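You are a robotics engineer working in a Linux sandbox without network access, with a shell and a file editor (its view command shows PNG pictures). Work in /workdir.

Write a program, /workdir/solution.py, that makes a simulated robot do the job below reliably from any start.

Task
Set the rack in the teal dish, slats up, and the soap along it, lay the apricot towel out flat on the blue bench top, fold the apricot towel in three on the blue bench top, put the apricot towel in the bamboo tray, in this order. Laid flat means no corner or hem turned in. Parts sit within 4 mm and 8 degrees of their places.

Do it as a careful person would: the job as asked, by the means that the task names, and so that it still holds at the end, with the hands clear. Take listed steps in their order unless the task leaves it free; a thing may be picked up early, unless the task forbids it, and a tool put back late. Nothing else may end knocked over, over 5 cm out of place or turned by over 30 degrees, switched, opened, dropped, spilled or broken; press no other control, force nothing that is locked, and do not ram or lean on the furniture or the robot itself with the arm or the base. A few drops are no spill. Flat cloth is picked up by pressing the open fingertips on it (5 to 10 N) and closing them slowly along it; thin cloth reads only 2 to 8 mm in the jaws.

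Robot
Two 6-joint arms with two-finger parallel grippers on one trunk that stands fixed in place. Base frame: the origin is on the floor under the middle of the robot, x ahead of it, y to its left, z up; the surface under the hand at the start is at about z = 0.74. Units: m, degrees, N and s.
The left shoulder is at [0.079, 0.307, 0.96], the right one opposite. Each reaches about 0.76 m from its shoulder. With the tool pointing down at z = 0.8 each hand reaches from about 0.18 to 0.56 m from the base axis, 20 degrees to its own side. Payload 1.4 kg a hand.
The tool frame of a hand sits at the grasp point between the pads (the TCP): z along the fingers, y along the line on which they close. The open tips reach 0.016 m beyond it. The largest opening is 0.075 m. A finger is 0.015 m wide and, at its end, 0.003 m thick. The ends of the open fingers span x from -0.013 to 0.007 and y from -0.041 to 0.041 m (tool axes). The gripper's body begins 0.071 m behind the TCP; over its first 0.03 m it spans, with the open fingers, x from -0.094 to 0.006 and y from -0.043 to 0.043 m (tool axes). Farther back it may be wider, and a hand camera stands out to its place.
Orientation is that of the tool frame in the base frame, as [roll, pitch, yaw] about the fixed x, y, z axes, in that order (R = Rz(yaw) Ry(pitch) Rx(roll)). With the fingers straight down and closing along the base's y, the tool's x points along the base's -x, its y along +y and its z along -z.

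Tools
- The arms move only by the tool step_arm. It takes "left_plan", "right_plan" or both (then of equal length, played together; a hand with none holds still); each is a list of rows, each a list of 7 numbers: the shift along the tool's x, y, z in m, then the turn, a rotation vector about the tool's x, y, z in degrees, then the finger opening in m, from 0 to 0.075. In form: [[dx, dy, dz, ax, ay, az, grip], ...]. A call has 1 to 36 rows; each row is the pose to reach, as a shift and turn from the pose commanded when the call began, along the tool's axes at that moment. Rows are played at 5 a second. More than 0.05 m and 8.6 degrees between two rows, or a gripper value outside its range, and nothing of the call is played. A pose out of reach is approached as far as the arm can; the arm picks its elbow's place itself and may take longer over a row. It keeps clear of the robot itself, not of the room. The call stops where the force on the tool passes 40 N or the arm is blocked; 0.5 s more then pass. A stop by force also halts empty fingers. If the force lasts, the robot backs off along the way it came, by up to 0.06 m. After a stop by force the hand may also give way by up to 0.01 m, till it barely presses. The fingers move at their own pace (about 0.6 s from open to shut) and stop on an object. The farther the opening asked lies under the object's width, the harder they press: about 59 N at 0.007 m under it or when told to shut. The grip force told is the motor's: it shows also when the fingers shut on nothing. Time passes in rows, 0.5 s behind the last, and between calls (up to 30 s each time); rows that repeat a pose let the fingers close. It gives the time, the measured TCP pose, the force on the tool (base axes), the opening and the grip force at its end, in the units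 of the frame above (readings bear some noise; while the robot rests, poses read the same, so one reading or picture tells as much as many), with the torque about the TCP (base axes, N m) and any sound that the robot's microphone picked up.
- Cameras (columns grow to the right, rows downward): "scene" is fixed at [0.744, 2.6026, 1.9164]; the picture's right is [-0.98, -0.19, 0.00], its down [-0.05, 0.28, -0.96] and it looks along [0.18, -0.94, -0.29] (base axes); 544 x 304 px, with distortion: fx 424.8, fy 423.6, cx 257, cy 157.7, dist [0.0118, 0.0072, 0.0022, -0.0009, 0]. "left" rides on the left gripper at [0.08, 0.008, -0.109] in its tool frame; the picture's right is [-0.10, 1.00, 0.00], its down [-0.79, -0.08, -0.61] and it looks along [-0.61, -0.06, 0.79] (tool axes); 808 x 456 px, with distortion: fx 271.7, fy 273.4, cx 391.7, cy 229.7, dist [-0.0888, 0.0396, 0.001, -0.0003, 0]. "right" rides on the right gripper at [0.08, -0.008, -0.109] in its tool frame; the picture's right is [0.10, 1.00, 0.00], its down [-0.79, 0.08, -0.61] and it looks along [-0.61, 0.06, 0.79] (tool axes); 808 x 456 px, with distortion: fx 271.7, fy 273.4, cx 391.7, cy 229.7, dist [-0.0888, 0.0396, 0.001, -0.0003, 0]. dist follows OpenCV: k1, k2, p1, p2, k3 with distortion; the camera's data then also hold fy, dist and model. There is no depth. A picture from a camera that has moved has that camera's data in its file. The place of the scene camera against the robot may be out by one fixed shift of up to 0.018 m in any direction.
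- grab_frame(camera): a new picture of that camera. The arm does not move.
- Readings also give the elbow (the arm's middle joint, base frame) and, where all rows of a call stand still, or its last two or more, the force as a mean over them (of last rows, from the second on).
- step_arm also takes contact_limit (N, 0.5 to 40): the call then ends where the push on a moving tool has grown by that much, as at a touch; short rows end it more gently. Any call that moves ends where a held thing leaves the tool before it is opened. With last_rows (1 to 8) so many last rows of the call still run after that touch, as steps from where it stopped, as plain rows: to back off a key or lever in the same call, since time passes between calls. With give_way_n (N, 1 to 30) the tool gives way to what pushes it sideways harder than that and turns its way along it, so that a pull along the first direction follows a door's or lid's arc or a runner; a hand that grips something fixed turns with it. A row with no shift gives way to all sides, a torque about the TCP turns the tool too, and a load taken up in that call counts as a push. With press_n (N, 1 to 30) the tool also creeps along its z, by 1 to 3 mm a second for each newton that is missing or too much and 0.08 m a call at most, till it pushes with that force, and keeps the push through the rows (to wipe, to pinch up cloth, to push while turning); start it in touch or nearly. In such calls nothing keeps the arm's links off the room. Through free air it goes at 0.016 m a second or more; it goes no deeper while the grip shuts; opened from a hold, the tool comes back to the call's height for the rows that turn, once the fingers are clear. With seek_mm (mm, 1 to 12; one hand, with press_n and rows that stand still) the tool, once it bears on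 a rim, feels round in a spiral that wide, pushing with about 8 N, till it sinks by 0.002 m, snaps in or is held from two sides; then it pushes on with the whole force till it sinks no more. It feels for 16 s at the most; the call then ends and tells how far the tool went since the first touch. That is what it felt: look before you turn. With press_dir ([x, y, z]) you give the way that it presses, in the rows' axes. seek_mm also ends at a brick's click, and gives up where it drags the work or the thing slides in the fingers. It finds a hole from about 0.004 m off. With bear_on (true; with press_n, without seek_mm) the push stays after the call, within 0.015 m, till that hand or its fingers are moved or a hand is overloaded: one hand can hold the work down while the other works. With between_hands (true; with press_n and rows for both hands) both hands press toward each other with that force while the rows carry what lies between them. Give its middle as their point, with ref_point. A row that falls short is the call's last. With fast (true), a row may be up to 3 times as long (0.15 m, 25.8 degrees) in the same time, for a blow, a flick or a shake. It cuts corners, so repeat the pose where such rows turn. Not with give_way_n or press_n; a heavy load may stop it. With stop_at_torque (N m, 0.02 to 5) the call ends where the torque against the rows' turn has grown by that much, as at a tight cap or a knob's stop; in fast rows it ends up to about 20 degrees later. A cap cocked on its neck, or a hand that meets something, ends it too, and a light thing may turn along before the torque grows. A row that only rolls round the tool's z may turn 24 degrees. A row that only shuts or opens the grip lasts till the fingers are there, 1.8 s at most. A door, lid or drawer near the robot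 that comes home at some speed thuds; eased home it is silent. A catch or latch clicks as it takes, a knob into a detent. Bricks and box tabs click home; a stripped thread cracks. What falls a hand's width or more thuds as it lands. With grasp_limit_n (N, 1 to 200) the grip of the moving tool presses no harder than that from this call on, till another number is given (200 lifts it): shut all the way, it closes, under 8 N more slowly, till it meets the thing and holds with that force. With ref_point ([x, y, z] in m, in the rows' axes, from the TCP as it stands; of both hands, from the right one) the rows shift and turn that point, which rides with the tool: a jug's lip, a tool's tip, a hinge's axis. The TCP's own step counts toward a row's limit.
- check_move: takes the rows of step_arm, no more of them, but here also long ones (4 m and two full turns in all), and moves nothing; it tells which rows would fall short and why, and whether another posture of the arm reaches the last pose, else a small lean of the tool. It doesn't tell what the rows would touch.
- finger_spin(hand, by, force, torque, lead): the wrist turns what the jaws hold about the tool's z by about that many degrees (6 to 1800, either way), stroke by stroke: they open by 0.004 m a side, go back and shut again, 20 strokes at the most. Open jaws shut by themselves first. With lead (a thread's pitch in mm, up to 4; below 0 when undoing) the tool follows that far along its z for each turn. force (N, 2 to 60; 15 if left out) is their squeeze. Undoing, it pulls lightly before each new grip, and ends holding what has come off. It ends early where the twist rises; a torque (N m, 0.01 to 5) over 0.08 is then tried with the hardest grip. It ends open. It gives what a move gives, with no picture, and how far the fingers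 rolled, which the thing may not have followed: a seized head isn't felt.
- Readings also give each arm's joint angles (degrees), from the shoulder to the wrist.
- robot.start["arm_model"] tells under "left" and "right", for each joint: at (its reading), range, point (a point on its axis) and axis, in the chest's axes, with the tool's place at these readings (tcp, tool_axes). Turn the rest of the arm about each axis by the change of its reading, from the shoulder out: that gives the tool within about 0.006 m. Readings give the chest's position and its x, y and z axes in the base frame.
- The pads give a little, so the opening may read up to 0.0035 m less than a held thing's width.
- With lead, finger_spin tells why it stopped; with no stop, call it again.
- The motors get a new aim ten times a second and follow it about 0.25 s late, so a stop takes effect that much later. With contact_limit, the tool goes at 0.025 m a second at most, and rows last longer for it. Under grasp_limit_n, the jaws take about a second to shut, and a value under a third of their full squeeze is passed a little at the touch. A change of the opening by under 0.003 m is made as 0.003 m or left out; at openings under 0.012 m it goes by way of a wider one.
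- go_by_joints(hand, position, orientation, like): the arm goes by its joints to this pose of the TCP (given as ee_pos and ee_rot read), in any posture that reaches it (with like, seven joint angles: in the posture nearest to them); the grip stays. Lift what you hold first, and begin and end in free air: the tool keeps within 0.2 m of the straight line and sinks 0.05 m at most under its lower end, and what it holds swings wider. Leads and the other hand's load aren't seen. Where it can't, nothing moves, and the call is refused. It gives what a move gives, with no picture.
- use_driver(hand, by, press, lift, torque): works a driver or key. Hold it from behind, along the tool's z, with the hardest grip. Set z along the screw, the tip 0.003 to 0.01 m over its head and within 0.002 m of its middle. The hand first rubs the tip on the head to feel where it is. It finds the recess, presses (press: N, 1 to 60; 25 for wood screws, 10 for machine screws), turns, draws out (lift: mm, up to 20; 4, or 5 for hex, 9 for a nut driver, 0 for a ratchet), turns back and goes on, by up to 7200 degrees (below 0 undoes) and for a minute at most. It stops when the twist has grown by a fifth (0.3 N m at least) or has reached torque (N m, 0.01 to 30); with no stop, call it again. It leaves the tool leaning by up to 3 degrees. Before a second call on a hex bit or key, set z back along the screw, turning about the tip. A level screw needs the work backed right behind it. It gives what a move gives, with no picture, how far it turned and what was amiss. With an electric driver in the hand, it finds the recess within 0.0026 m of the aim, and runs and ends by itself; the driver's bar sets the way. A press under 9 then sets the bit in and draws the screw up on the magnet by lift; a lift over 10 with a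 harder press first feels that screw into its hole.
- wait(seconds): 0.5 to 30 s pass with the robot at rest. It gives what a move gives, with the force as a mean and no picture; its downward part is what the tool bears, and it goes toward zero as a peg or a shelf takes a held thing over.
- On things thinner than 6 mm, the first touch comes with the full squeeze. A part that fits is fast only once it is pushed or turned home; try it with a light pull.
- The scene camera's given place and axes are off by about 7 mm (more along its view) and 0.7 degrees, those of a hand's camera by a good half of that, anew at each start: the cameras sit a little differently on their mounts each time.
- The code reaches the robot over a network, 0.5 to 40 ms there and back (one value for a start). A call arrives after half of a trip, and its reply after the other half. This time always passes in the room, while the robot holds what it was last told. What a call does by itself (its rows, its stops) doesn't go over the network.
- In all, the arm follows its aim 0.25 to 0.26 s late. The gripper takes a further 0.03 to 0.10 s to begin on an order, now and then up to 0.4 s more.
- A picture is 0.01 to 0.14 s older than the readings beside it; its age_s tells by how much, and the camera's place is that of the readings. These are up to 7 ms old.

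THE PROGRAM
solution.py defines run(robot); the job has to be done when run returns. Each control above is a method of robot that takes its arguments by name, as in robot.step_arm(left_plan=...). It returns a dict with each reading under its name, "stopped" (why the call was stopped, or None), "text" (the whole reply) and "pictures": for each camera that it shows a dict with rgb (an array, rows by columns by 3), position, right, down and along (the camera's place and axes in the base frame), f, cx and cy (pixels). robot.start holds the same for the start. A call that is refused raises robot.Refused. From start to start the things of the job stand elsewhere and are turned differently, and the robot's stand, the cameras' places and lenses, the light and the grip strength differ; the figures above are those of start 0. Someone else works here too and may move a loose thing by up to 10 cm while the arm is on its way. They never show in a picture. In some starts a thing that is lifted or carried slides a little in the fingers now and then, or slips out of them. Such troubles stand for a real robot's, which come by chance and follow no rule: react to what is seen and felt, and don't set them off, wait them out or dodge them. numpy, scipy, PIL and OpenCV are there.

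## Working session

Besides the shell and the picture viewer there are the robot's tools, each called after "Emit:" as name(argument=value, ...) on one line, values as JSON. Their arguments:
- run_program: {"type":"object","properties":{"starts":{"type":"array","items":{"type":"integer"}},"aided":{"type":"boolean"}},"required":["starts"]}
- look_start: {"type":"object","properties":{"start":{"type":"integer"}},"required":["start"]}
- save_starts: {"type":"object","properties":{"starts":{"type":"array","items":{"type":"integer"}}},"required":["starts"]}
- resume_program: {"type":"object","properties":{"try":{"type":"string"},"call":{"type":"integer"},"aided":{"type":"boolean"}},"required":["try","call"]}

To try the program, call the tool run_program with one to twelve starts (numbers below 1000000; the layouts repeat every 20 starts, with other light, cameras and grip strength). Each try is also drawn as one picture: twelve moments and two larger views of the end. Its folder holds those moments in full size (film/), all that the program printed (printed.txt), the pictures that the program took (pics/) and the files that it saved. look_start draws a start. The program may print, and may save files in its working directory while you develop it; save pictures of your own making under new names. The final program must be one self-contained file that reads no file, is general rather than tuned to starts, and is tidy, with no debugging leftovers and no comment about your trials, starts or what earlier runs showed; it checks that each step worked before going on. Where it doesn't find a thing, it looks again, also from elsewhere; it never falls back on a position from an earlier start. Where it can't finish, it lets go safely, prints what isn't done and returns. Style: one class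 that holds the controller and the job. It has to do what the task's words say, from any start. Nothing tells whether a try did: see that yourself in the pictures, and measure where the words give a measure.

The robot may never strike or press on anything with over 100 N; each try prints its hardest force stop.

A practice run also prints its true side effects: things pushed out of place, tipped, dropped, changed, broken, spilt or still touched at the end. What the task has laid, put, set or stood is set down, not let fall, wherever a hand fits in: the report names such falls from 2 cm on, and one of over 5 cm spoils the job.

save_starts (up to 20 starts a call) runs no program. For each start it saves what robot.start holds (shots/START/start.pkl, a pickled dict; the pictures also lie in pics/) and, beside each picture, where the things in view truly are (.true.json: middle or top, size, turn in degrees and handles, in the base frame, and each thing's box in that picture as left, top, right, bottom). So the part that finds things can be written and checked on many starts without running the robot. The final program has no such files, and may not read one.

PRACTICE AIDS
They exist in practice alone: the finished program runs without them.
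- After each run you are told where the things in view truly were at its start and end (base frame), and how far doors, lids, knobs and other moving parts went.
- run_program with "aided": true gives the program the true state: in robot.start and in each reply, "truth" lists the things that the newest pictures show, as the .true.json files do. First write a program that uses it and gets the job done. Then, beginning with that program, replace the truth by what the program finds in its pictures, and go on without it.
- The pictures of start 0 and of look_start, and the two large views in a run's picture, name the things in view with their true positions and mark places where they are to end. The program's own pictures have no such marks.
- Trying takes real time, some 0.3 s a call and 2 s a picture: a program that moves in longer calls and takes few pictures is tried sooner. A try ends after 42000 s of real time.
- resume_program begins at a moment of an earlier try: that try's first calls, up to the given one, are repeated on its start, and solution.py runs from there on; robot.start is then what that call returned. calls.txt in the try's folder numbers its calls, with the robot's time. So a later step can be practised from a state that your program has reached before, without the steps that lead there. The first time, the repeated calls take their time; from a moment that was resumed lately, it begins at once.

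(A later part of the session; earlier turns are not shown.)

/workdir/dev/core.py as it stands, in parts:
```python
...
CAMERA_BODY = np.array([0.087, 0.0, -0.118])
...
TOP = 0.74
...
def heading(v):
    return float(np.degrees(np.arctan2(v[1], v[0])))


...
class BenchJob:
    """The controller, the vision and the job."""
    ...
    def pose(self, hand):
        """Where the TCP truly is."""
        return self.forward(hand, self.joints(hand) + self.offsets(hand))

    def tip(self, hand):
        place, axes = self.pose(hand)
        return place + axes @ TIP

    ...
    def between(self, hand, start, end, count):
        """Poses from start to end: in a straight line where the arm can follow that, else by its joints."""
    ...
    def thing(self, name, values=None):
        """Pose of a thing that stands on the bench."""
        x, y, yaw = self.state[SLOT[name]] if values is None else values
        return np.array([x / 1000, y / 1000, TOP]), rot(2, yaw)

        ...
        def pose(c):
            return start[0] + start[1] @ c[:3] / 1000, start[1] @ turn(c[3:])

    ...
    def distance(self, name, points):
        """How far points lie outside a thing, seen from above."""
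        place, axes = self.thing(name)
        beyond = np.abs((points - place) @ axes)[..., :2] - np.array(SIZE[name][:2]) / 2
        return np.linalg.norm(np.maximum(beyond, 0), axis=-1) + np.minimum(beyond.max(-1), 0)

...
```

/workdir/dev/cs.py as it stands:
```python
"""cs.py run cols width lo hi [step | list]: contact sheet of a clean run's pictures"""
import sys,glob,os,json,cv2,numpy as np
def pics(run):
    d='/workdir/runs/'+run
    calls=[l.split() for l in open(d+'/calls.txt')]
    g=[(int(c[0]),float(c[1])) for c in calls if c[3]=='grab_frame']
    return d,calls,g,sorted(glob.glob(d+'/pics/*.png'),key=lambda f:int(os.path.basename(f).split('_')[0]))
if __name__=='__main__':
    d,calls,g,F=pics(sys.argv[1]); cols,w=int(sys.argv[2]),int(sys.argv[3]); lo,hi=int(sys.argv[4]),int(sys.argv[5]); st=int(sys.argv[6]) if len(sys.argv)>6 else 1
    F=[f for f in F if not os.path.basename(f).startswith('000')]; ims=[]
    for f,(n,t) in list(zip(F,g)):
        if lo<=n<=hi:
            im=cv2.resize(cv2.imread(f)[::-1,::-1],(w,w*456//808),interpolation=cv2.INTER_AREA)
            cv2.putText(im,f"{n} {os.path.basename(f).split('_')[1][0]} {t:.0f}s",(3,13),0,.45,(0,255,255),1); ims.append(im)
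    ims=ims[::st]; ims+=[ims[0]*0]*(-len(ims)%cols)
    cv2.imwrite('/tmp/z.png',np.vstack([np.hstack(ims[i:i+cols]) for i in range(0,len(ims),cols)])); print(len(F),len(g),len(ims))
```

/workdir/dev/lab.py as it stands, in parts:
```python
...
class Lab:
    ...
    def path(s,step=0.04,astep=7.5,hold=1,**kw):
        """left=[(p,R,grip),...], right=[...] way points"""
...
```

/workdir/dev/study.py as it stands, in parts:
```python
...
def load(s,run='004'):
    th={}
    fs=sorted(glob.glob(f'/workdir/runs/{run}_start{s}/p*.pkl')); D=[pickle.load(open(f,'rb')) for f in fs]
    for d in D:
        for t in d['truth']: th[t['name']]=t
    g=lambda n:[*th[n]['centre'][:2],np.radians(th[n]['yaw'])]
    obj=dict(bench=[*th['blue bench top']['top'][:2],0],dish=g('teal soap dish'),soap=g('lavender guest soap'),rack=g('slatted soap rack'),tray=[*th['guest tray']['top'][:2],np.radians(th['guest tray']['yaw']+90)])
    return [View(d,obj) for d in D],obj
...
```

```bash
cd /workdir/dev; cat harness.py g_common.py full.py build.sh clean.sh ev.sh lg.sh sh.py relook.py; cat /tmp/k1.py; cat /tmp/v2.py
```

```text
# ======================= development harness (not part of the final program) =======================
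import re, os, sys, pickle, time, traceback
sys.path.insert(0, '/workdir/dev')
import overlay
np.set_printoptions(precision=3, suppress=True, linewidth=200)
START = int(os.getcwd().split('start')[-1]) if 'start' in os.getcwd() else 0
LOG = open('log.txt', 'w', buffering=1)
def log(*a): print(*a, file=LOG)
class Spy:
    def __init__(s, robot, n=0):
        s.r = robot; s.start = robot.start; s.Refused = robot.Refused; s.n = n; s.job = None; s.truth = {}; s.t0 = time.time(); s.time = 0
        for t in robot.start.get('truth', []): s.truth[t['name']] = t
    def __getattr__(s, name):
        f = getattr(s.r, name)
        def g(**k):
            s.save(); r = f(**k); s.n += 1; s.time = r.get('time_s', s.time)
            for t in r.get('truth', []): s.truth[t['name']] = t
            who = '<'.join(fr.name for fr in traceback.extract_stack()[-2:-7:-1] if fr.name not in ('step', 'follow', 'look', 'run', 'main', '<module>'))
            if name == 'step_arm':
                hs = [h for h in HANDS if h + '_plan' in k]; s.job.reading.update(r)
                log(s.n, '%.1f' % s.time, who, len(k[hs[0] + '_plan']), *[f"{h[0].upper()}{(s.job.tip(h) - [0, 0, TOP]).round(3)} w{r[h + '_gripper_width']:.4f} F{r[h + '_wrist_force']}" for h in hs], (r['stopped'] or '')[:90], *[x[:200] for x in r['text'].splitlines() if re.search('short|reach|clear of|itself', x)][:1])
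            return r
        return g
    def save(s):
        d = {k: v for k, v in s.job.__dict__.items() if k != 'robot'}
        d['reading'] = {k: v for k, v in d['reading'].items() if k not in ('pictures', 'text')}
        os.makedirs('st', exist_ok=True); pickle.dump(d, open(f'st/{s.n}.pkl', 'wb'))
class Dev(BenchJob):
    def look(s, hand):
        before = {k: pickle.loads(pickle.dumps(v)) for k, v in s.__dict__.items() if k not in ('robot', 'reading')}
        before['reading'] = {k: v for k, v in s.reading.items() if k not in ('pictures', 'text')}
        v = super().look(hand); n = s.robot.n
        pickle.dump(dict(pic=v.picture, cam=hand, job=before, truth=dict(s.robot.truth)), open(f'p{n:03d}_{hand}.pkl', 'wb'))
        t = s.towel_truth()
        log(n, 'look', hand, sorted(v.seen - {'bench'}))
        return v
    def report(s, tag, name, pose):
        d = s.thing('dish'); e = pose[0] + pose[1][:, 2] * SIZE[name][2] / 2 - d[0] - [0, 0, .008]
        log('   ', tag, name, 'est', (e * 1e3).round(1), round(wrap(heading(pose[1][:, 0]) - heading(d[1][:, 0]), 180), 1), round(np.degrees(np.arccos(min(1, pose[1][2, 2])))), 'true', s.true_off(name, 'dish'))
    def held_pose(s, v, name, held):
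        h = super().held_pose(v, name, held); s.report('held' if h is not held else 'NOT SEEN held', name, (v.tool[0] + v.tool[1] @ h[0], v.tool[1] @ h[1])); return h
    def part_seen(s, v, name):
        p = super().part_seen(v, name)
        if p is not None and np.linalg.norm(p[0] - s.thing('dish')[0]) < .05: s.report('seen', name, p)
        return p
    def shift(s):
        return np.r_[s.thing('dish')[0][:2] - s.robot.truth['teal soap dish']['centre'][:2], 0]
    def corners(s): return np.array(s.towel_truth()['own_corners']) + s.shift()
    def say(s, tag):
        t = s.towel_truth(); log('  ##', tag, t['own_corners'], t['lies_open'], t['top_z'])
    def note(s, tag, *x):
        K = s.corners() - [0, 0, TOP]; t = s.towel_truth()
        def nm(p): d = np.linalg.norm(K + [0, 0, TOP] - p, axis=1); return 'ABCD'[d.argmin()] + '%d' % (d.min() * 1e3)
        if tag in ('corners', 'again'): log('  ##', tag, [(c[0][:2].round(3).tolist(), round(c[1]), round(float(c[2]), 3), nm(c[0])) for c in x[0]])
        elif tag[:7] == 'inspect':
            w = x[0]; d = lambda a, b: int(np.linalg.norm(K[a] - K[b]) * 1e3)
            log('  ##', tag, s.robot.n, w and 'mid %s yaw %d span %.3f depth %.3f ext %s area %.4f diag %.3f flat %s' % (w.middle[:2].round(3), heading(w.ahead), w.span, w.depth, w.extent.round(3), w.area, w.diagonal, s.lies_flat(w)),
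                'TRUE', t['lies_open'], 'top', int((t['top_z'] - TOP) * 1e3), 'diag', d(0, 2), d(1, 3), (K * 1e3).round().astype(int).tolist(), {k: v for k, v in t.items() if k not in ('name', 'centre', 'corners', 'own_corners', 'top_z', 'lies_open', 'box')} or '')
        elif tag == 'first':
            st, ah, asd, e = x; log('  ## first', s.robot.n, 'seen', e and round(e * 1e3), 'TRUE low corners (ahead, aside)', [(round((k - st) @ ah * 1e3), round((k - st) @ asd * 1e3), round(k[2] * 1e3)) for k in sorted(K, key=lambda k: k[2])[:2]])
        elif tag == 'fresh': log('  ##', tag, (x[0] - [0, 0, TOP]).round(3), nm(x[0]), *x[1:])
        else: log('  ##', tag, s.robot.n, *x, *[h[0].upper() + nm(s.tip(h)) for h in HANDS if s.has_cloth(h)], (K * 1e3).round().astype(int).tolist(), *(['box', ((np.array(t['corners']) + s.shift())[:, :2] * 1e3).round().astype(int).tolist(), 'top', int((t['top_z'] - TOP) * 1e3)] if tag in ('stroke', 'down', 'hanging') else []), t['lies_open'])
        if tag == 'round' and s.robot.time > s.LIMIT: raise RuntimeError('time')
        for h in s.SNAP.get(tag, ()):
            pic = s.robot.grab_frame(camera=h)['pictures'][h]; pickle.dump(dict(pic=pic), open(f'p{s.robot.n:03d}_{tag.replace(" ", "")}.pkl', 'wb'))
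    LIMIT, SNAP = 1e9, {}
    def towel_truth(s): return s.robot.truth.get('apricot towel')
    def true_off(s, a, b):
        T = s.robot.truth; N = dict(dish='teal soap dish', rack='slatted soap rack', soap='lavender guest soap')
        if N[a] not in T or N[b] not in T: return None
        A, B = T[N[a]], T[N[b]]
        return '%s %d %d' % (((np.array(A['centre']) - B['centre']) * 1e3).round().astype(int), wrap(A['yaw'] - B['yaw'], 180), A['tilt'])
def begin(robot, resume=None):
    """resume=(try, call): take the job's state from that try"""
    spy = Spy(robot, resume[1] if resume else 0)
    if resume:
        J = Dev.__new__(Dev); J.__dict__.update(pickle.load(open(f'/workdir/runs/{resume[0]}/st/{resume[1]}.pkl', 'rb'))); J.robot = spy
    else:
        J = Dev(spy)
    spy.job = J
    return J
def done(J):
    J.robot.save(); t=J.towel_truth(); print(J.robot.n,'w',J.width('left'),J.width('right'),'sim',J.robot.time,'real', round(time.time() - J.robot.t0))
def grab(J,h,pt,along=None,op=0.05,force=7,pile=.008):
    o=J.pinch_pose(h,at(pt,0),along); log('  pinch pose',h,pt,along,o and (round(heading(o[1][:,1])-90),round(np.degrees(np.arccos(-o[1][2,2])))))
    if o is None: raise RuntimeError('no pinch pose')
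    p,R=o
    J.rise([h],0.09); J.follow({h:[(p+[0,0,.09],R,op),(p+[0,0,.05],R,op)]},hold=1); J.look(h)
    ok=J.pinch(h,p,R,op,force,pile); J.look(h); J.say('pinched %s %.4f'%(ok,J.width(h))); return ok
def prep(J):
    J.survey(); J.park(['left'])
    if 'basket' not in J.found: J.find('basket','right')
    if 'tray' not in J.found: J.find('tray','left')
def near(J,h):
    K=J.corners(); d=np.linalg.norm(K-J.tip(h),axis=1); return 'ABCD'[d.argmin()]+' %.3f'%d.min()
def run(robot):
    J = begin(robot); J.LIMIT=1100
    for name in ('fold','put_in_tray','check_parts','seat'):
        def wrap_(f,name):
            def g(*a):
                r=f(*a); log('  ##',name.upper(),J.robot.n,round(J.robot.time),bool(r),J.true_off('rack','dish'),'|',J.true_off('soap','dish')); return r
            return g
        setattr(Dev,name,wrap_(getattr(Dev,name),name))
    try: J.run()
    except Exception: print(traceback.format_exc()[-600:])
    print('steps',J.steps_done); done(J)
    if START%20 in (3,6) and J.steps_done==5:
      try:
        q=np.array([10.,62.,5.,60.,90.,0.]); p,R=J.forward('right',q)
        r=J.robot.go_by_joints(hand='right',position=p.tolist(),like=np.insert(q,2,0.).tolist(),orientation=Rotation.from_matrix(R).as_euler('xyz',degrees=True).tolist())
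        J.reading.update(r); log('ELBOW',p,r['right_joint angles']); J.park(HANDS); log('ELBOW',J.reading['right_joint angles'])
      except Exception: log('ELBOW',traceback.format_exc()[-400:])
#!/bin/bash
# build.sh [harness main file]  -> ../solution.py ; always writes core.py
cd /workdir/dev
cat part[0-9]*.py > core.py
if [ -n "$1" ]; then cat core.py harness.py $1 > ../solution.py; else cp core.py ../solution.py; fi
python3 -c "import ast;ast.parse(open('/workdir/solution.py').read())"
#!/bin/bash
cd /workdir/dev; ./build.sh; grep -v '^ *self\.note(' core.py > ../solution.py
python3 - <<'P'
import ast,re
s=open('/workdir/solution.py').read(); t=ast.parse(s)
assert 'note(' not in s
names=[n.name for n in ast.walk(t) if isinstance(n,ast.FunctionDef)]
for n in names:
    if len(re.findall(r'\b'+n+r'\b',s))<2: print('unused def',n)
for n in t.body:
    if isinstance(n,ast.Assign):
        for x in ast.walk(n.targets[0]):
            if isinstance(x,ast.Name) and len(re.findall(r'\b'+x.id+r'\b',s))<2: print('unused const',x.id)
for f in ast.walk(t):
    if isinstance(f,ast.FunctionDef):
        st={x.id for x in ast.walk(f) if isinstance(x,ast.Name) and isinstance(x.ctx,ast.Store)}|{a.arg for a in f.args.args}
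        ld={x.id for x in ast.walk(f) if isinstance(x,ast.Name) and isinstance(x.ctx,ast.Load)}
        if st-ld-{'_','self'}: print('unused var',f.name,st-ld-{'_','self'})
for a in set(re.findall(r'(?:view|self)\.(\w+)',s)):
    if len(re.findall(r'\b'+a+r'\b',s))<2: print('lone attr',a)
print(len(s.splitlines()),'lines; longest',max(map(len,s.splitlines())))
P
#!/bin/bash
# ev.sh run-glob : compact events
for r in $(ls -d /workdir/runs/$1 | sort -t t -k3 -n); do echo "== ${r##*/}"; python3 - $r/log.txt <<'P'
import sys,re,ast
out=[]; t_=0
for l in open(sys.argv[1]):
    m=re.match(r'\d+ (\d+)\.\d ',l)
    if m: t_=m.group(1)
    if 'stopped in' in l: out.append('!'+l.split('hand): ')[-1][4:9].strip())
    if '## ' not in l: continue
    w=l.split('## ')[1].split(); t=w[0]
    if t=='round': out.append('\n '+w[1]+'@'+str(t_)+':'+''.join(k[0].upper()+v[0] for k,v in re.findall(r"'(left|right)': '(\w+)'",l)))
    elif t in('fresh','inspect0','held','seen'): pass
    elif t=='taken': out.append('T%s %s'%(w[2][1:],' '.join(x for x in w[3:5] if x[0] in 'LR')))
    elif t in('corners','again'): out.append(t[0]+'['+','.join(re.findall(r"'([A-D]\d+)'",l))+']')
    elif t=='inspect':
        m=re.search(r'span (\S+) depth (\S+) .*area (\S+) diag (\S+) flat (\w).*TRUE (\S+)',l); out.append('I(%s)'%(' '.join(m.groups()).replace('0.','.') if m else 'none'))
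    elif t=='stroke':
        if not out[-1].startswith('s'): out.append('s')
        else: out[-1]+='s'
    elif t.isupper(): out.append('%s@%s%s'%(t[:4],w[2],w[3][0] if t[0] in 'FP' else ''))
    elif t in('stack','thin'): out.append(t+'('+' '.join(w[2:5 if t=='stack' else 4]).replace('0.','.')+')')
    elif t in('curtain','steep','spread'): out.append(t[:3]+'('+' '.join(x for x in w[2:4] if x[0] in 'LR')+')')
    else: out.append(t[:4]+'('+l.split()[-1].replace('0.','.')+')')
print(' '.join(out))
P
done
#!/bin/bash
# lg.sh run-glob regex [cols]
for r in $(ls -d /workdir/runs/$1 | sort -t t -k3 -n); do echo "== ${r##*/}"; grep -v '^[0-9]* look' $r/log.txt | sed 's/play_rows<//; s/\], \[/|/g; s/, /,/g; s/0\./\./g' | grep -E "$2" | cut -c1-${3:-140}; done
import sys,glob,pickle,os
from PIL import Image,ImageDraw
# sh.py cols width run:idx,idx ...   (idx: python index into the run's pictures, or pNN)
cols=int(sys.argv[1]); w=int(sys.argv[2]); fs=[]
for a in sys.argv[3:]:
    r,ix=a.split(':')
    for d in sorted(glob.glob(f'/workdir/runs/{r}'),key=lambda d:int(d.split('start')[-1])):
        P=sorted(glob.glob(d+'/p*.pkl'))
        for i in ix.split(','):
            if '~' in i: lo,hi=i.split('~'); fs+=[p for p in P if int(lo)<=int(os.path.basename(p)[1:4])<=int(hi or 999)]
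            elif i[0]=='p': fs+=glob.glob(f'{d}/p{int(i[1:]):03d}_*.pkl')
            else: fs.append(P[int(i)])
h=w*456//808
im=Image.new('RGB',(w*cols,h*((len(fs)+cols-1)//cols)))
for i,f in enumerate(fs):
    a=Image.fromarray(pickle.load(open(f,'rb'))['pic']['rgb']).resize((w,h),Image.LANCZOS).rotate(180)
    ImageDraw.Draw(a).text((3,3),f.split('start')[-1][:-4],fill=(255,255,0)); im.paste(a,(w*(i%cols),h*(i//cols)))
im.save('/tmp/z.png')
import pickle,glob,sys
sys.path.insert(0,'/workdir/dev')
from core import *
import overlay
np.set_printoptions(precision=1,suppress=True,linewidth=200)
class Fake:
    def grab_frame(s,camera): return {'pictures':{camera:s.d['pic']}}
def load(run,n):
    d=pickle.load(open(glob.glob(f'/workdir/runs/{run}/p{n:03d}_*.pkl')[0],'rb'))
    J=BenchJob.__new__(BenchJob); J.__dict__.update(d['job']); J.robot=Fake(); J.robot.d=d
    if len(J.state)<SLOTS:
        J.state=np.r_[J.state,0,0,0]; J.covariance=block_diag(J.covariance,np.diag([300.,300,90])**2); J.on_bench.add('basket')
    v=J.look(d['cam']); return J,v,d['truth']
def zoom(J,v,centre,items,half=110,K=4):
    u,w=J.project(v,centre)[0]; M=np.array([[K,0,-K*(u-half)+(K-1)/2],[0,K,-K*(w-half)+(K-1)/2]])
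    im=cv2.warpAffine(v.picture['rgb'],M,(2*half*K,2*half*K),flags=cv2.INTER_CUBIC)
    P=lambda pts:J.project(v,pts)@M[:,:2].T+M[:,2]
    for name,pose,rays in items:
        if pose is not None:
            h=cv2.convexHull((P(SHAPE[name]@pose[1].T+pose[0])*16).astype(np.int32)); cv2.polylines(im,[h],True,(255,255,0),1,cv2.LINE_AA,4)
        if rays is not None and len(rays):
            for p in P(v.place+(rays*v.scale+v.shift)@v.axes.T): cv2.circle(im,tuple(np.clip(p,-999,3000).round().astype(int).tolist()),2,(255,0,0),-1)
    return im[::-1,::-1]
import pickle,glob,sys,os,numpy as np
for d in sorted(glob.glob('/workdir/runs/'+sys.argv[1])):
    last=None; out=[]
    for f in sorted(glob.glob(d+'/p[0-9]*_[lr]*.pkl'),key=lambda f:int(os.path.basename(f)[1:].split('_')[0])):
        p=pickle.load(open(f,'rb')); T=p['truth']
        if p['job']['steps_done']<2: continue
        now={k:np.array(T[k]['centre']) for k in ('teal soap dish','lavender guest soap','bamboo tray','towel basket') if k in T}
        if last:
            for k in now:
                if k in last and np.linalg.norm(now[k]-last[k])>.0035: out.append(f"{lf}>{os.path.basename(f)[1:-4]} {k.split()[-1]} {((now[k]-last[k])*1e3).round().astype(int)}")
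        last,lf=now,os.path.basename(f)[1:4]
    print(os.path.basename(d),*out,sep='\n    ')
from tl import *
ims=[]
for d in sorted(glob.glob('/workdir/runs/'+sys.argv[1])):
    run=os.path.basename(d); d,calls,g,F=pics(run); N=[a[0] for a in g]; last=-9
    pos={a[0]:(json.load(open(f[:-3]+'json'))['position'],'left' in f) for a,f in zip(g,F[3:])} if (json:=__import__('json')) else 0
    for n in N:
        if n>100 and n-last>8 and all(n+k in pos and pos[n+k][1] and pos[n+k][0][1]>.25 and pos[n+k][0][2]>1.0 for k in (0,2,4)):
            Q=[load(run,n+k) for k in (0,2,4)]; J=Q[-1][0]; V=[q[1] for q in Q]; f=J.measure(J.chart(V,.018))
            if V[0].tool[0][1]<.25 or f is None: continue
            last=n; o=max(J.distance('tray',c) for c in f.corners.values()); p,R=J.thing('tray'); R=rot(2,wrap(heading(R[:,0]),180))
            im=np.ascontiguousarray(top(J,V,p,.018,(.19,.15),.001)[...,::-1]); e=(f.middle-p)@R
            cv2.putText(im,f'{run[-3:]} {n} {f.span:.3f} {f.depth:.3f} out {o*1e3:.0f}',(3,13),0,.45,(0,0,0),1)
            cv2.putText(im,f'off {e[0]*1e3:.0f} {e[1]*1e3:.0f} yaw {wrap(heading(f.ahead)-heading(R[:,0]),90):.0f}',(3,372),0,.45,(0,0,0),1); ims.append(im[:380,:300])
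ims+=[ims[0]*0]*(-len(ims)%6); cv2.imwrite('/tmp/z.png',np.vstack([np.hstack(ims[i:i+6]) for i in range(0,len(ims),6)]))
```

```bash
cd /workdir/dev; awk '$1>=255 && $1<=280 || /##/' ../runs/044_start503/log.txt | awk '/^ *##/{if(p)print; next}{p=1; print} $1>=280{exit}' | sed 's/play_rows<//' | cut -c1-230; echo; awk '$1>=312 && $1<=335 || /##/' ../runs/044_start512/log.txt | awk '/^ *##/{if(p)print; next}{p=1; print} $1>=335{exit}' | sed 's/play_rows<//' | cut -c1-230
```

```text
255 370.1 views_of<inspect 7 L[0.362 0.246 0.303] w0.0751 F[0.4, 0.4, 0.7] R[ 0.371 -0.159  0.3  ] w0.0745 F[0.7, 0.0, -2.3] 
256 look left ['dish', 'tray']
257 look right ['dish']
  ## inspect0 257 mid [0.597 0.077] yaw 1 span 0.432 depth 0.277 ext [0.288 0.444] area 0.1144 diag 0.493 flat True TRUE 0.97 top 11 diag 509 502 [[462, -149, 3], [719, -142, 3], [698, 303, 3], [446, 280, 9]] 
258 374.1 views_of<inspect 14 L[0.648 0.263 0.219] w0.0751 F[-4.7, 0.5, -1.2] R[ 0.647 -0.137  0.223] w0.0745 F[-3.1, -1.3, -0.8] 
259 look left ['dish', 'tray']
260 look right ['dish']
  ## inspect 260 mid [0.595 0.077] yaw 2 span 0.434 depth 0.276 ext [0.291 0.45 ] area 0.1142 diag 0.501 flat True TRUE 0.97 top 11 diag 509 502 [[463, -149, 3], [720, -142, 3], [699, 303, 3], [447, 280, 9]] 
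261 377.9 move<check_parts 10 R[ 0.343 -0.039  0.089] w0.0745 F[1.5, 0.6, 0.9] 
262 look right ['dish']
  ## CHECK_PARTS 262 378 False [-1  0  7] 1 0 | [-1 -1 30] -1 0
  ## pulls 262 {'left': None, 'right': np.float64(0.0)} [[462, -149, 3], [719, -142, 3], [698, 303, 3], [446, 280, 9]] 0.97
263 381.3 move<take_end 13 R[ 0.594 -0.288  0.189] w0.0745 F[-7.3, 0.3, -2.6] 
264 385.2 hover<take_corner 17 L[ 0.455 -0.132  0.06 ] w0.0751 F[-1.4, 1.9, 1.1] 
265 look left []
  ## again [([0.464, -0.146], 47, 0.095, 'A4')]
266 386.9 move<pinch 4 L[ 0.486 -0.132  0.012] w0.0461 F[-6.1, 6.0, 1.3] 
267 389.2 press<pinch<take_corner<take_end 8 L[ 0.491 -0.137  0.009] w0.0461 F[4.0, -6.3, 4.5] 
268 391.0 press<pinch<take_corner<take_end 6 L[ 0.491 -0.138  0.008] w0.0067 F[2.4, -2.6, 6.6] 
269 392.6 move<pinch 3 L[ 0.478 -0.131  0.012] w0.0041 F[2.5, -2.8, -1.4] 
270 393.4 rise<pull_corner 1 L[ 0.478 -0.132  0.028] w0.0041 F[4.7, -5.4, -1.6] 
271 396.2 move<pull_corner 11 L[ 0.476 -0.133  0.022] w0.0041 F[-1.3, 0.3, -0.7] 
272 look right []
  ## corners [([0.701, -0.173], 127, 0.1, 'B4')]
273 398.6 hover<take_corner 8 R[ 0.659 -0.159  0.062] w0.0745 F[0.2, -0.4, 1.5] 
274 look right []
  ## again [([0.704, -0.17], 128, 0.1, 'B4')]
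275 400.4 move<pinch 5 R[ 0.685 -0.15   0.009] w0.0455 F[-6.7, -1.6, 2.7] 
276 402.5 press<pinch<take_corner<take_end 8 R[ 0.696 -0.145  0.007] w0.0455 F[4.8, -0.5, 4.7] 
277 404.7 press<pinch<take_corner<take_end 6 R[ 0.696 -0.14   0.007] w0.0040 F[3.0, 0.5, 5.1] 
278 405.8 move<pinch 3 R[ 0.678 -0.146  0.009] w0.0040 F[-4.2, -0.9, 1.2] 
  ## end 278 0.105 [0.56 0.02 0.74] LA28 RB5 [[470, -106, 13], [680, -143, 5], [702, 269, 3], [437, 254, 5]] 0.94
279 408.4 sweep<lead_edge<lead_end 10 L[ 0.481 -0.106  0.104] w0.0041 F[1.3, -2.1, -0.3] R[ 0.689 -0.128  0.097] w0.0040 F[2.5, 0.5, -0.9] 
  ## stroke 279 LA26 RB5 [[467, -87, 93], [690, -129, 92], [703, 252, 3], [439, 239, 5]] box [[439, 239], [462, -110], [704, -124], [703, 252]] top 117 0.88
280 411.6 sweep<lead_edge<lead_end 13 L[0.5   0.005 0.279] w0.0041 F[-1.1, 0.3, -1.6] R[ 0.685 -0.081  0.283] w0.0038 F[3.1, 0.9, 0.3] 

312 425.5 views_of<inspect 14 L[0.642 0.262 0.217] w0.0750 F[-5.5, 0.8, -1.7] R[ 0.647 -0.14   0.222] w0.0750 F[-6.0, -2.1, -2.0] 
313 look left ['dish', 'tray']
314 look right ['dish']
  ## inspect 314 mid [0.596 0.061] yaw 0 span 0.432 depth 0.286 ext [0.295 0.448] area 0.1171 diag 0.502 flat True TRUE 0.97 top 10 diag 508 504 [[452, -161, 4], [708, -166, 3], [706, 280, 3], [451, 268, 4]] 
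315 431.4 move<check_parts 20 R[ 0.348 -0.025  0.088] w0.0750 F[3.4, 1.4, -0.7] 
316 look right ['dish']
  ## CHECK_PARTS 316 431 False [1 0 7] -1 0 | [ 2  0 30] 1 0
  ## pulls 316 {'left': None, 'right': np.float64(0.0)} [[451, -161, 4], [707, -166, 3], [705, 280, 3], [450, 268, 4]] 0.97
317 434.1 move<take_end 10 R[ 0.569 -0.305  0.191] w0.0750 F[-7.4, 1.0, -2.0] 
318 437.7 hover<take_corner 15 L[ 0.447 -0.134  0.055] w0.0750 F[0.6, 0.2, 1.8] 
319 look left []
  ## again [([0.46, -0.157], 45, 0.085, 'A10')]
320 439.2 move<pinch 4 L[ 0.485 -0.138  0.012] w0.0460 F[-4.9, 5.3, 3.6] 
321 441.4 press<pinch<take_corner<take_end 8 L[ 0.494 -0.144  0.012] w0.0460 F[0.6, -2.2, 5.5] 
322 443.5 press<pinch<take_corner<take_end 8 L[ 0.496 -0.145  0.012] w0.0460 F[0.1, -0.9, 7.5] 
323 445.6 press<pinch<take_corner<take_end 8 L[ 0.498 -0.146  0.011] w0.0460 F[-0.6, -1.4, 8.8] 
324 447.3 press<pinch<take_corner<take_end 6 L[ 0.499 -0.148  0.011] w0.0046 F[2.5, -1.6, 7.6] 
325 448.5 move<pinch 3 L[ 0.486 -0.137  0.013] w0.0044 F[-2.9, 3.8, 1.1] 
326 449.2 rise<pull_corner 1 L[ 0.481 -0.132  0.015] w0.0040 F[3.1, -3.0, 0.0] 
327 451.5 move<pull_corner 9 L[ 0.479 -0.135  0.019] w0.0032 F[-1.4, 1.2, 2.1] 
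328 look right []
  ## corners [([0.702, -0.181], 124, 0.1, 'B4')]
329 453.9 hover<take_corner 8 R[ 0.663 -0.164  0.058] w0.0750 F[1.3, -0.5, 0.7] 
330 look right []
  ## again [([0.7, -0.182], 126, 0.09, 'B4')]
331 455.5 move<pinch 4 R[ 0.682 -0.162  0.007] w0.0460 F[-7.9, -1.2, 1.4] 
332 457.6 press<pinch<take_corner<take_end 8 R[ 0.691 -0.159  0.005] w0.0460 F[2.9, 1.1, 5.1] 
333 459.9 press<pinch<take_corner<take_end 6 R[ 0.691 -0.154  0.005] w0.0064 F[2.3, 0.6, 5.8] 
334 461.0 move<pinch 3 R[ 0.673 -0.16   0.009] w0.0062 F[-6.3, -1.2, 1.1] 
  ## end 334 0.101 [0.56 0.02 0.74] LA27 RB4 [[456, -127, 14], [674, -157, 5], [712, 255, 3], [446, 248, 3]] 0.94
335 463.6 sweep<lead_edge<lead_end 10 L[ 0.486 -0.114  0.103] w0.0032 F[0.5, -0.3, -1.4] R[ 0.689 -0.137  0.106] w0.0062 F[5.1, 1.1, -0.9] 
```

```bash
cd /workdir/dev; python3 sh.py 3 520 '044_start503:260~280' '044_start512:316~334'
```

```text
(no output)
```

View /tmp/z.png

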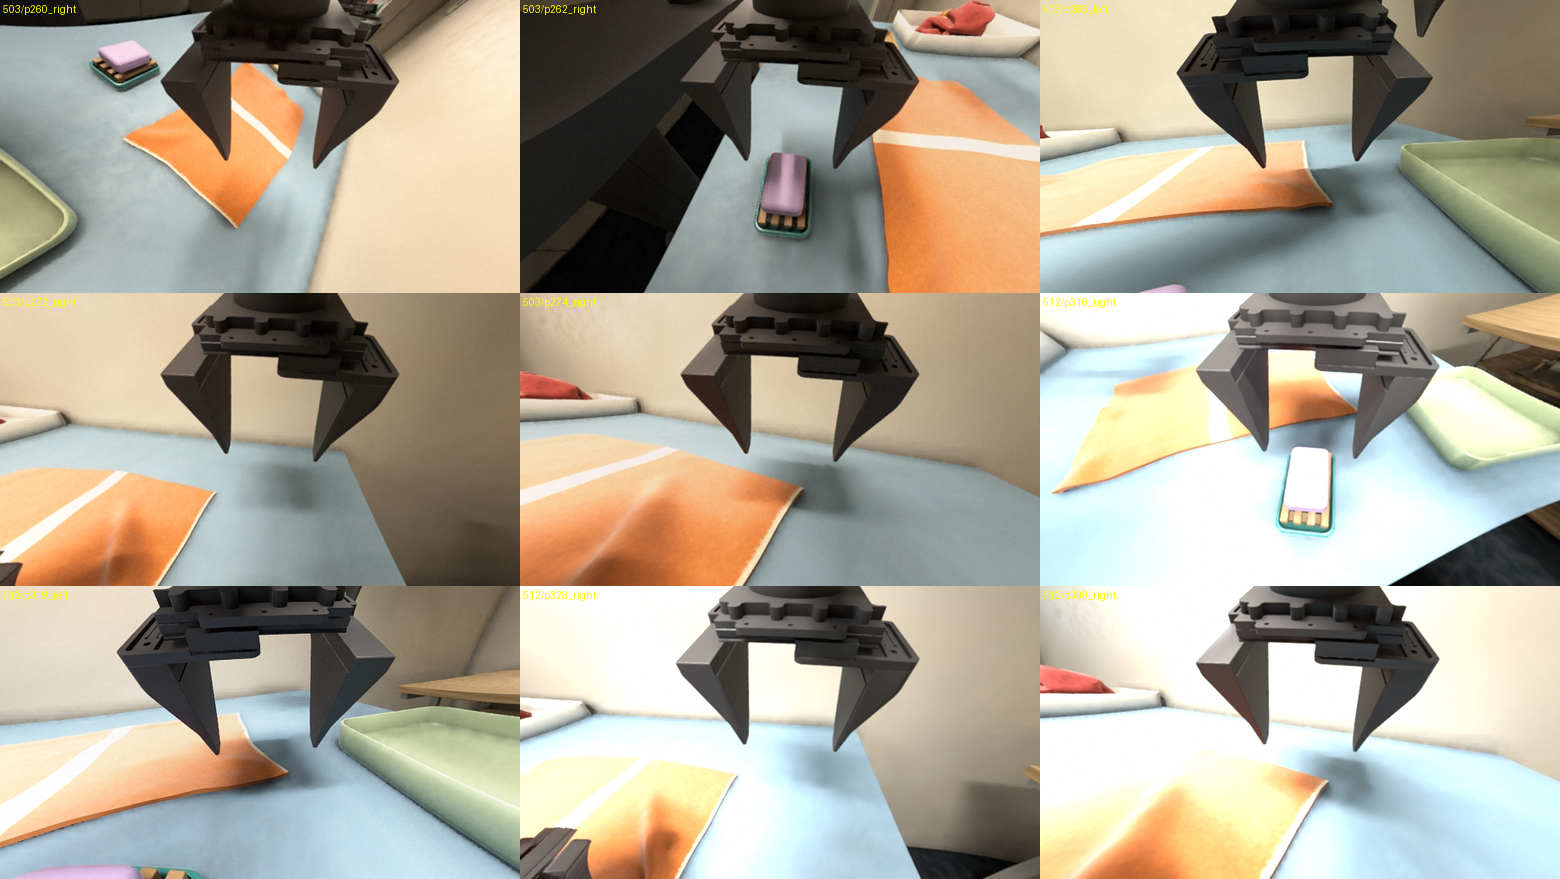

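```bash
cd /workdir/dev; export PYTHONPATH=$PYTHONPATH:.; cat > /tmp/k2.py <<'E'
import pickle,sys,glob
sys.path.insert(0,'/workdir/dev')
from core import *
np.set_printoptions(precision=3,suppress=True)
for run,lo,hi in (('044_start503',264,272),('044_start512',318,328)):
    prev=None
    for n in range(lo,hi):
        J=BenchJob.__new__(BenchJob); J.__dict__.update(pickle.load(open(f'/workdir/runs/{run}/st/{n}.pkl','rb')))
        p,R=J.pose('left'); c=p+R@CAMERA_BODY
        print(run,n,'tip',J.tip('left')-[0,0,TOP],'cam',c-[0,0,TOP],'gap',J.distance('dish',c).round(3),'tilt',round(np.degrees(np.arccos(-R[2,2]))),'yaw',round(heading(R[:,1])-90), 'dishyaw',round(heading(J.thing('dish')[1][:,0])))
        if prev is not None and n==hi-1:
            for a,b in J.between('left',prev,(p,R),8):
                c=a+b@CAMERA_BODY; print('     ',c-[0,0,TOP],J.distance('dish',c).round(3))
        prev=p,R
E
python3 /tmp/k2.py; grep -n "CAMERA_BODY\|GRIPPER_BODY\|can_be" part*.py; ls ../runs/044_start503 | head -5; ls ../runs/044_start503/film
```

```text
044_start503 264 tip [ 0.455 -0.132  0.06 ] cam [ 0.304 -0.13   0.116] gap 0.038 tilt 36 yaw -1 dishyaw -86
044_start503 265 tip [ 0.455 -0.131  0.059] cam [ 0.304 -0.129  0.116] gap 0.037 tilt 36 yaw -1 dishyaw -86
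044_start503 266 tip [ 0.486 -0.132  0.012] cam [ 0.334 -0.13   0.066] gap 0.038 tilt 37 yaw 0 dishyaw -86
044_start503 267 tip [ 0.491 -0.137  0.009] cam [ 0.338 -0.135  0.057] gap 0.043 tilt 39 yaw 0 dishyaw -86
044_start503 268 tip [ 0.491 -0.138  0.008] cam [ 0.336 -0.137  0.052] gap 0.045 tilt 41 yaw 1 dishyaw -86
044_start503 269 tip [ 0.478 -0.131  0.012] cam [ 0.326 -0.131  0.065] gap 0.038 tilt 37 yaw 0 dishyaw -86
044_start503 270 tip [ 0.478 -0.132  0.028] cam [ 0.326 -0.132  0.082] gap 0.039 tilt 37 yaw 0 dishyaw -86
044_start503 271 tip [ 0.476 -0.133  0.022] cam [0.421 0.017 0.044] gap 0.05 tilt 49 yaw -70 dishyaw -86
      [ 0.328 -0.109  0.078] 0.016
      [ 0.332 -0.086  0.073] -0.007
      [ 0.34  -0.064  0.068] -0.028
      [ 0.351 -0.043  0.063] -0.024
      [ 0.365 -0.025  0.058] -0.009
      [ 0.382 -0.008  0.053] 0.009
      [0.4   0.006 0.049] 0.029
      [0.421 0.017 0.044] 0.05
044_start512 318 tip [ 0.447 -0.134  0.055] cam [ 0.309 -0.091  0.124] gap 0.043 tilt 31 yaw -17 dishyaw -26
044_start512 319 tip [ 0.445 -0.134  0.052] cam [ 0.307 -0.091  0.123] gap 0.043 tilt 30 yaw -17 dishyaw -26
044_start512 320 tip [ 0.485 -0.138  0.012] cam [ 0.342 -0.098  0.074] gap 0.034 tilt 34 yaw -16 dishyaw -26
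044_start512 321 tip [ 0.494 -0.144  0.012] cam [ 0.348 -0.103  0.064] gap 0.036 tilt 37 yaw -15 dishyaw -26
044_start512 322 tip [ 0.496 -0.145  0.012] cam [ 0.349 -0.104  0.062] gap 0.037 tilt 38 yaw -15 dishyaw -26
044_start512 323 tip [ 0.498 -0.146  0.011] cam [ 0.35  -0.105  0.06 ] gap 0.037 tilt 39 yaw -15 dishyaw -26
044_start512 324 tip [ 0.499 -0.148  0.011] cam [ 0.35  -0.106  0.053] gap 0.038 tilt 41 yaw -15 dishyaw -26
044_start512 325 tip [ 0.486 -0.137  0.013] cam [ 0.34  -0.098  0.068] gap 0.035 tilt 36 yaw -15 dishyaw -26
044_start512 326 tip [ 0.481 -0.132  0.015] cam [ 0.336 -0.093  0.074] gap 0.033 tilt 35 yaw -15 dishyaw -26
044_start512 327 tip [ 0.479 -0.135  0.019] cam [0.426 0.015 0.045] gap 0.04 tilt 47 yaw -70 dishyaw -26
      [ 0.341 -0.076  0.071] 0.015
      [ 0.349 -0.059  0.068] -0.004
      [ 0.358 -0.043  0.064] -0.022
      [ 0.368 -0.028  0.061] -0.024
      [ 0.381 -0.015  0.057] -0.007
      [ 0.395 -0.004  0.053] 0.01
      [0.41  0.006 0.049] 0.025
      [0.426 0.015 0.045] 0.04
part0_head.py:32:GRIPPER_BODY = np.array([[x, y, -0.064] for x in (-0.094, 0.006) for y in (-0.06, 0.06)])
part0_head.py:33:CAMERA_BODY = np.array([0.087, 0.0, -0.118])
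part2_vision.py:61:        for points in (GRIPPER_BODY, *((FINGER + [0, self.width(view.hand) / 2, 0]) * [1, side, 1] for side in (-1, 1))):
part4_cloth.py:9:    def can_be(self, hand, place, axes):
part4_cloth.py:11:        camera = place + axes @ CAMERA_BODY
part4_cloth.py:23:                    if self.can_be(hand, place, axes):
part4_cloth.py:202:                         if all(self.can_be(hand, corner + [0, 0, 0.015] - back * ahead, a) for back in (0.0, 0.045, 0.09))), None)
part7_fold.py:26:        tip, axes = next((pose for pose in poses if self.can_be(hand, pose[0] - pose[1] @ TIP, pose[1])), (point, self.pose(hand)[1]))
calls.txt
film
film.png
log.txt
p004_left.pkl
00_0s.png
01_23s.png
02_53s.png
03_77s.png
04_105s.png
05_136s.png
06_182s.png
07_228s.png
08_289s.png
09_359s.png
10_471s.png
11_557s.png
```

```bash
cd /workdir/dev; sed -n '268,272p' ../runs/044_start503/calls.txt | cut -c1-400; cat rp.py | head -60; cat tl.py
```

```text
268 391.0 s step_arm
269 392.6 s step_arm
270 393.4 s step_arm
271 396.2 s step_arm
272 396.2 s grab_frame
"""vision-only replay of a clean run: writes p*.pkl like the harness does, so that relook.load works"""
import sys,pickle,json,glob,os
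sys.path.insert(0,'/workdir/dev')
from core import *
from cs import pics
from multiprocessing import Pool
class R:
    def grab_frame(s,camera): return {'pictures':{camera:s.pic}}
def go(run):
    d,calls,g,F=pics(run); F=[f for f in F if not os.path.basename(f).startswith('000')]
    r=R(); r.start=pickle.load(open('/workdir/shots/%s/start.pkl'%run.split('start')[1],'rb')); r.start.pop('truth',None); J=BenchJob(r)
    def feed(f):
        h=os.path.basename(f)[:-4].split('_')[1]; p=json.load(open(f[:-3]+'json')); p['rgb']=cv2.imread(f)[...,::-1].copy(); r.pic=p
        A=J.picture_axes(p)@J.mount[h][1].T
        J.reading[h+'_ee_pos']=np.array(p['position'])-A@J.mount[h][0]; J.reading[h+'_ee_rot']=Rotation.from_matrix(A).as_euler('xyz',degrees=True); return h
    J.place_bench([J.take_view(feed(f)) for f in F[:2]])
    for i,f in enumerate(F[2:]):
        h=feed(f); n=g[i+2][0]
        if i==6: J.on_bench-={'rack','soap'}; J.tips_known=set(HANDS)
        if 'basket' in J.on_bench and i>6 and 'basket' in J.found and np.linalg.norm((J.tip(h)-J.thing('basket')[0])[:2])<.06 and J.tip(h)[2]<.85 and h=='right': last=True
        else: last=False
        before={k:pickle.loads(pickle.dumps(v)) for k,v in J.__dict__.items() if k not in('robot','reading')}
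        before['reading']={k:v for k,v in J.reading.items() if k not in('pictures','text')}
        J.look(h)
        if last: J.on_bench.discard('basket')
        pickle.dump(dict(pic=r.pic,cam=h,job=before,truth={}),open(f'{d}/p{n:03d}_{h}.pkl','wb'))
    return run,J.thing('dish')[0].round(3),J.thing('tray')[0].round(3)
if __name__=='__main__':
    for x in Pool(2).imap(go,[os.path.basename(d) for d in sorted(glob.glob('/workdir/runs/'+sys.argv[1]))]): print(*x,flush=True)
"""tl.py glob: timeline of inspections of clean runs, with top views -> /tmp/tl_RUN_n.png"""
from relook import *
from cs import pics
import os
from multiprocessing import Pool
def top(J,views,mid,h,half=(.19,.28),res=.002):
    X,Y=np.meshgrid(mid[0]+np.arange(half[0],-half[0],-res),mid[1]+np.arange(half[1],-half[1],-res),indexing='ij')
    P=np.c_[X.ravel(),Y.ravel(),np.full(X.size,TOP+h)]; out=np.zeros((X.size,3)); best=np.zeros(X.size)
    for v in views:
        px=J.project(v,P).reshape(*X.shape,2); c=J.sample(v.relative,px).reshape(-1,3)*[140,165,185]
        ok=((px>2)&(px<[805,453])).all(2).ravel()&(J.sample(v.mask['gripper'].astype(np.float32),px).ravel()<.5)
        w=ok*np.linalg.norm(P-v.place,axis=1)**-3; out[w>best]=c[w>best]; best=np.maximum(best,w)
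    return out.reshape(*X.shape,3).clip(0,255).astype(np.uint8)
def go(run):
    d,calls,g,F=pics(run); T=dict(g); H={a[0]:os.path.basename(f)[:-4].split('_')[1][0] for a,f in zip(g,F[3:])}; out=[]; ims=[]
    for n in sorted(T):
        if n<15: continue
        if [H.get(n+k) for k in (0,1,3,4)]==list('lrlr'):
            L=[load(run,n+k) for k in (0,1,3,4)]; J=L[-1][0]; V=[l[1] for l in L]; w=J.measure(J.chart(V)); 
            if w is None: out.append(f'{n} {T[n]:.0f}s none'); continue
            fl=J.lies_flat(w,.94); f=J.measure(J.chart(V,.012)) if w.area<.06 else None
            s=f'{n} {T[n]:.0f}s '+('span %.3f depth %.3f fill %.2f folded %s'%(f.span,f.depth,f.area/f.span/f.depth,J.is_folded(f)) if f else 'share %.3f span %.3f depth %.3f diag %.3f curl %.3f flat %s'%(w.area/np.prod(TOWEL),w.span,w.depth,w.diagonal,J.curl(w),fl))
            out.append(s); im=top(J,V,w.middle,.012 if f else .003); tag=('F+' if J.is_folded(f) else 'F-') if f else '%.3f%s'%(w.area/np.prod(TOWEL),'+' if fl else '-')
        elif [H.get(n+k) for k in (0,2,4)]==list('lll') and n+6 not in T:
            L=[load(run,n+k) for k in (0,2,4)]; J=L[-1][0]; V=[l[1] for l in L]
            if V[0].tool[0][1]<.25 or V[0].tool[0][2]<.9: continue
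            f=J.measure(J.chart(V,.018))
            if f is None: out.append(f'{n} tray none'); continue
            o=max(J.distance('tray',c) for c in f.corners.values())
            out.append(f'{n} {T[n]:.0f}s TRAY span %.3f depth %.3f fill %.2f folded %s out %.3f'%(f.span,f.depth,f.area/f.span/f.depth,J.is_folded(f),o)); im=top(J,V,J.thing('tray')[0],.018); tag='T+' if J.is_folded(f) and o<.008 else 'T-'
        else: continue
        im=np.ascontiguousarray(im[...,::-1]); cv2.putText(im,f'{run[-3:]} {n} {T[n]:.0f}s {tag}',(3,13),0,.45,(0,0,0),3); cv2.putText(im,f'{run[-3:]} {n} {T[n]:.0f}s {tag}',(3,13),0,.45,(0,255,255),1); ims.append(im[:190,:280])
    return run,out,ims
if __name__=='__main__':
    A=[]
    for run,out,ims in Pool(2).imap(go,[os.path.basename(d) for d in sorted(glob.glob('/workdir/runs/'+sys.argv[1]))]):
        print(run); print('\n'.join('   '+o for o in out)); A+=ims
    for k in range(0,len(A),49):
        ims=A[k:k+49]; ims+=[ims[0]*0]*(-len(ims)%7); cv2.imwrite(f'/tmp/z{k//49}.png',np.vstack([np.hstack(ims[i:i+7]) for i in range(0,len(ims),7)]))
```

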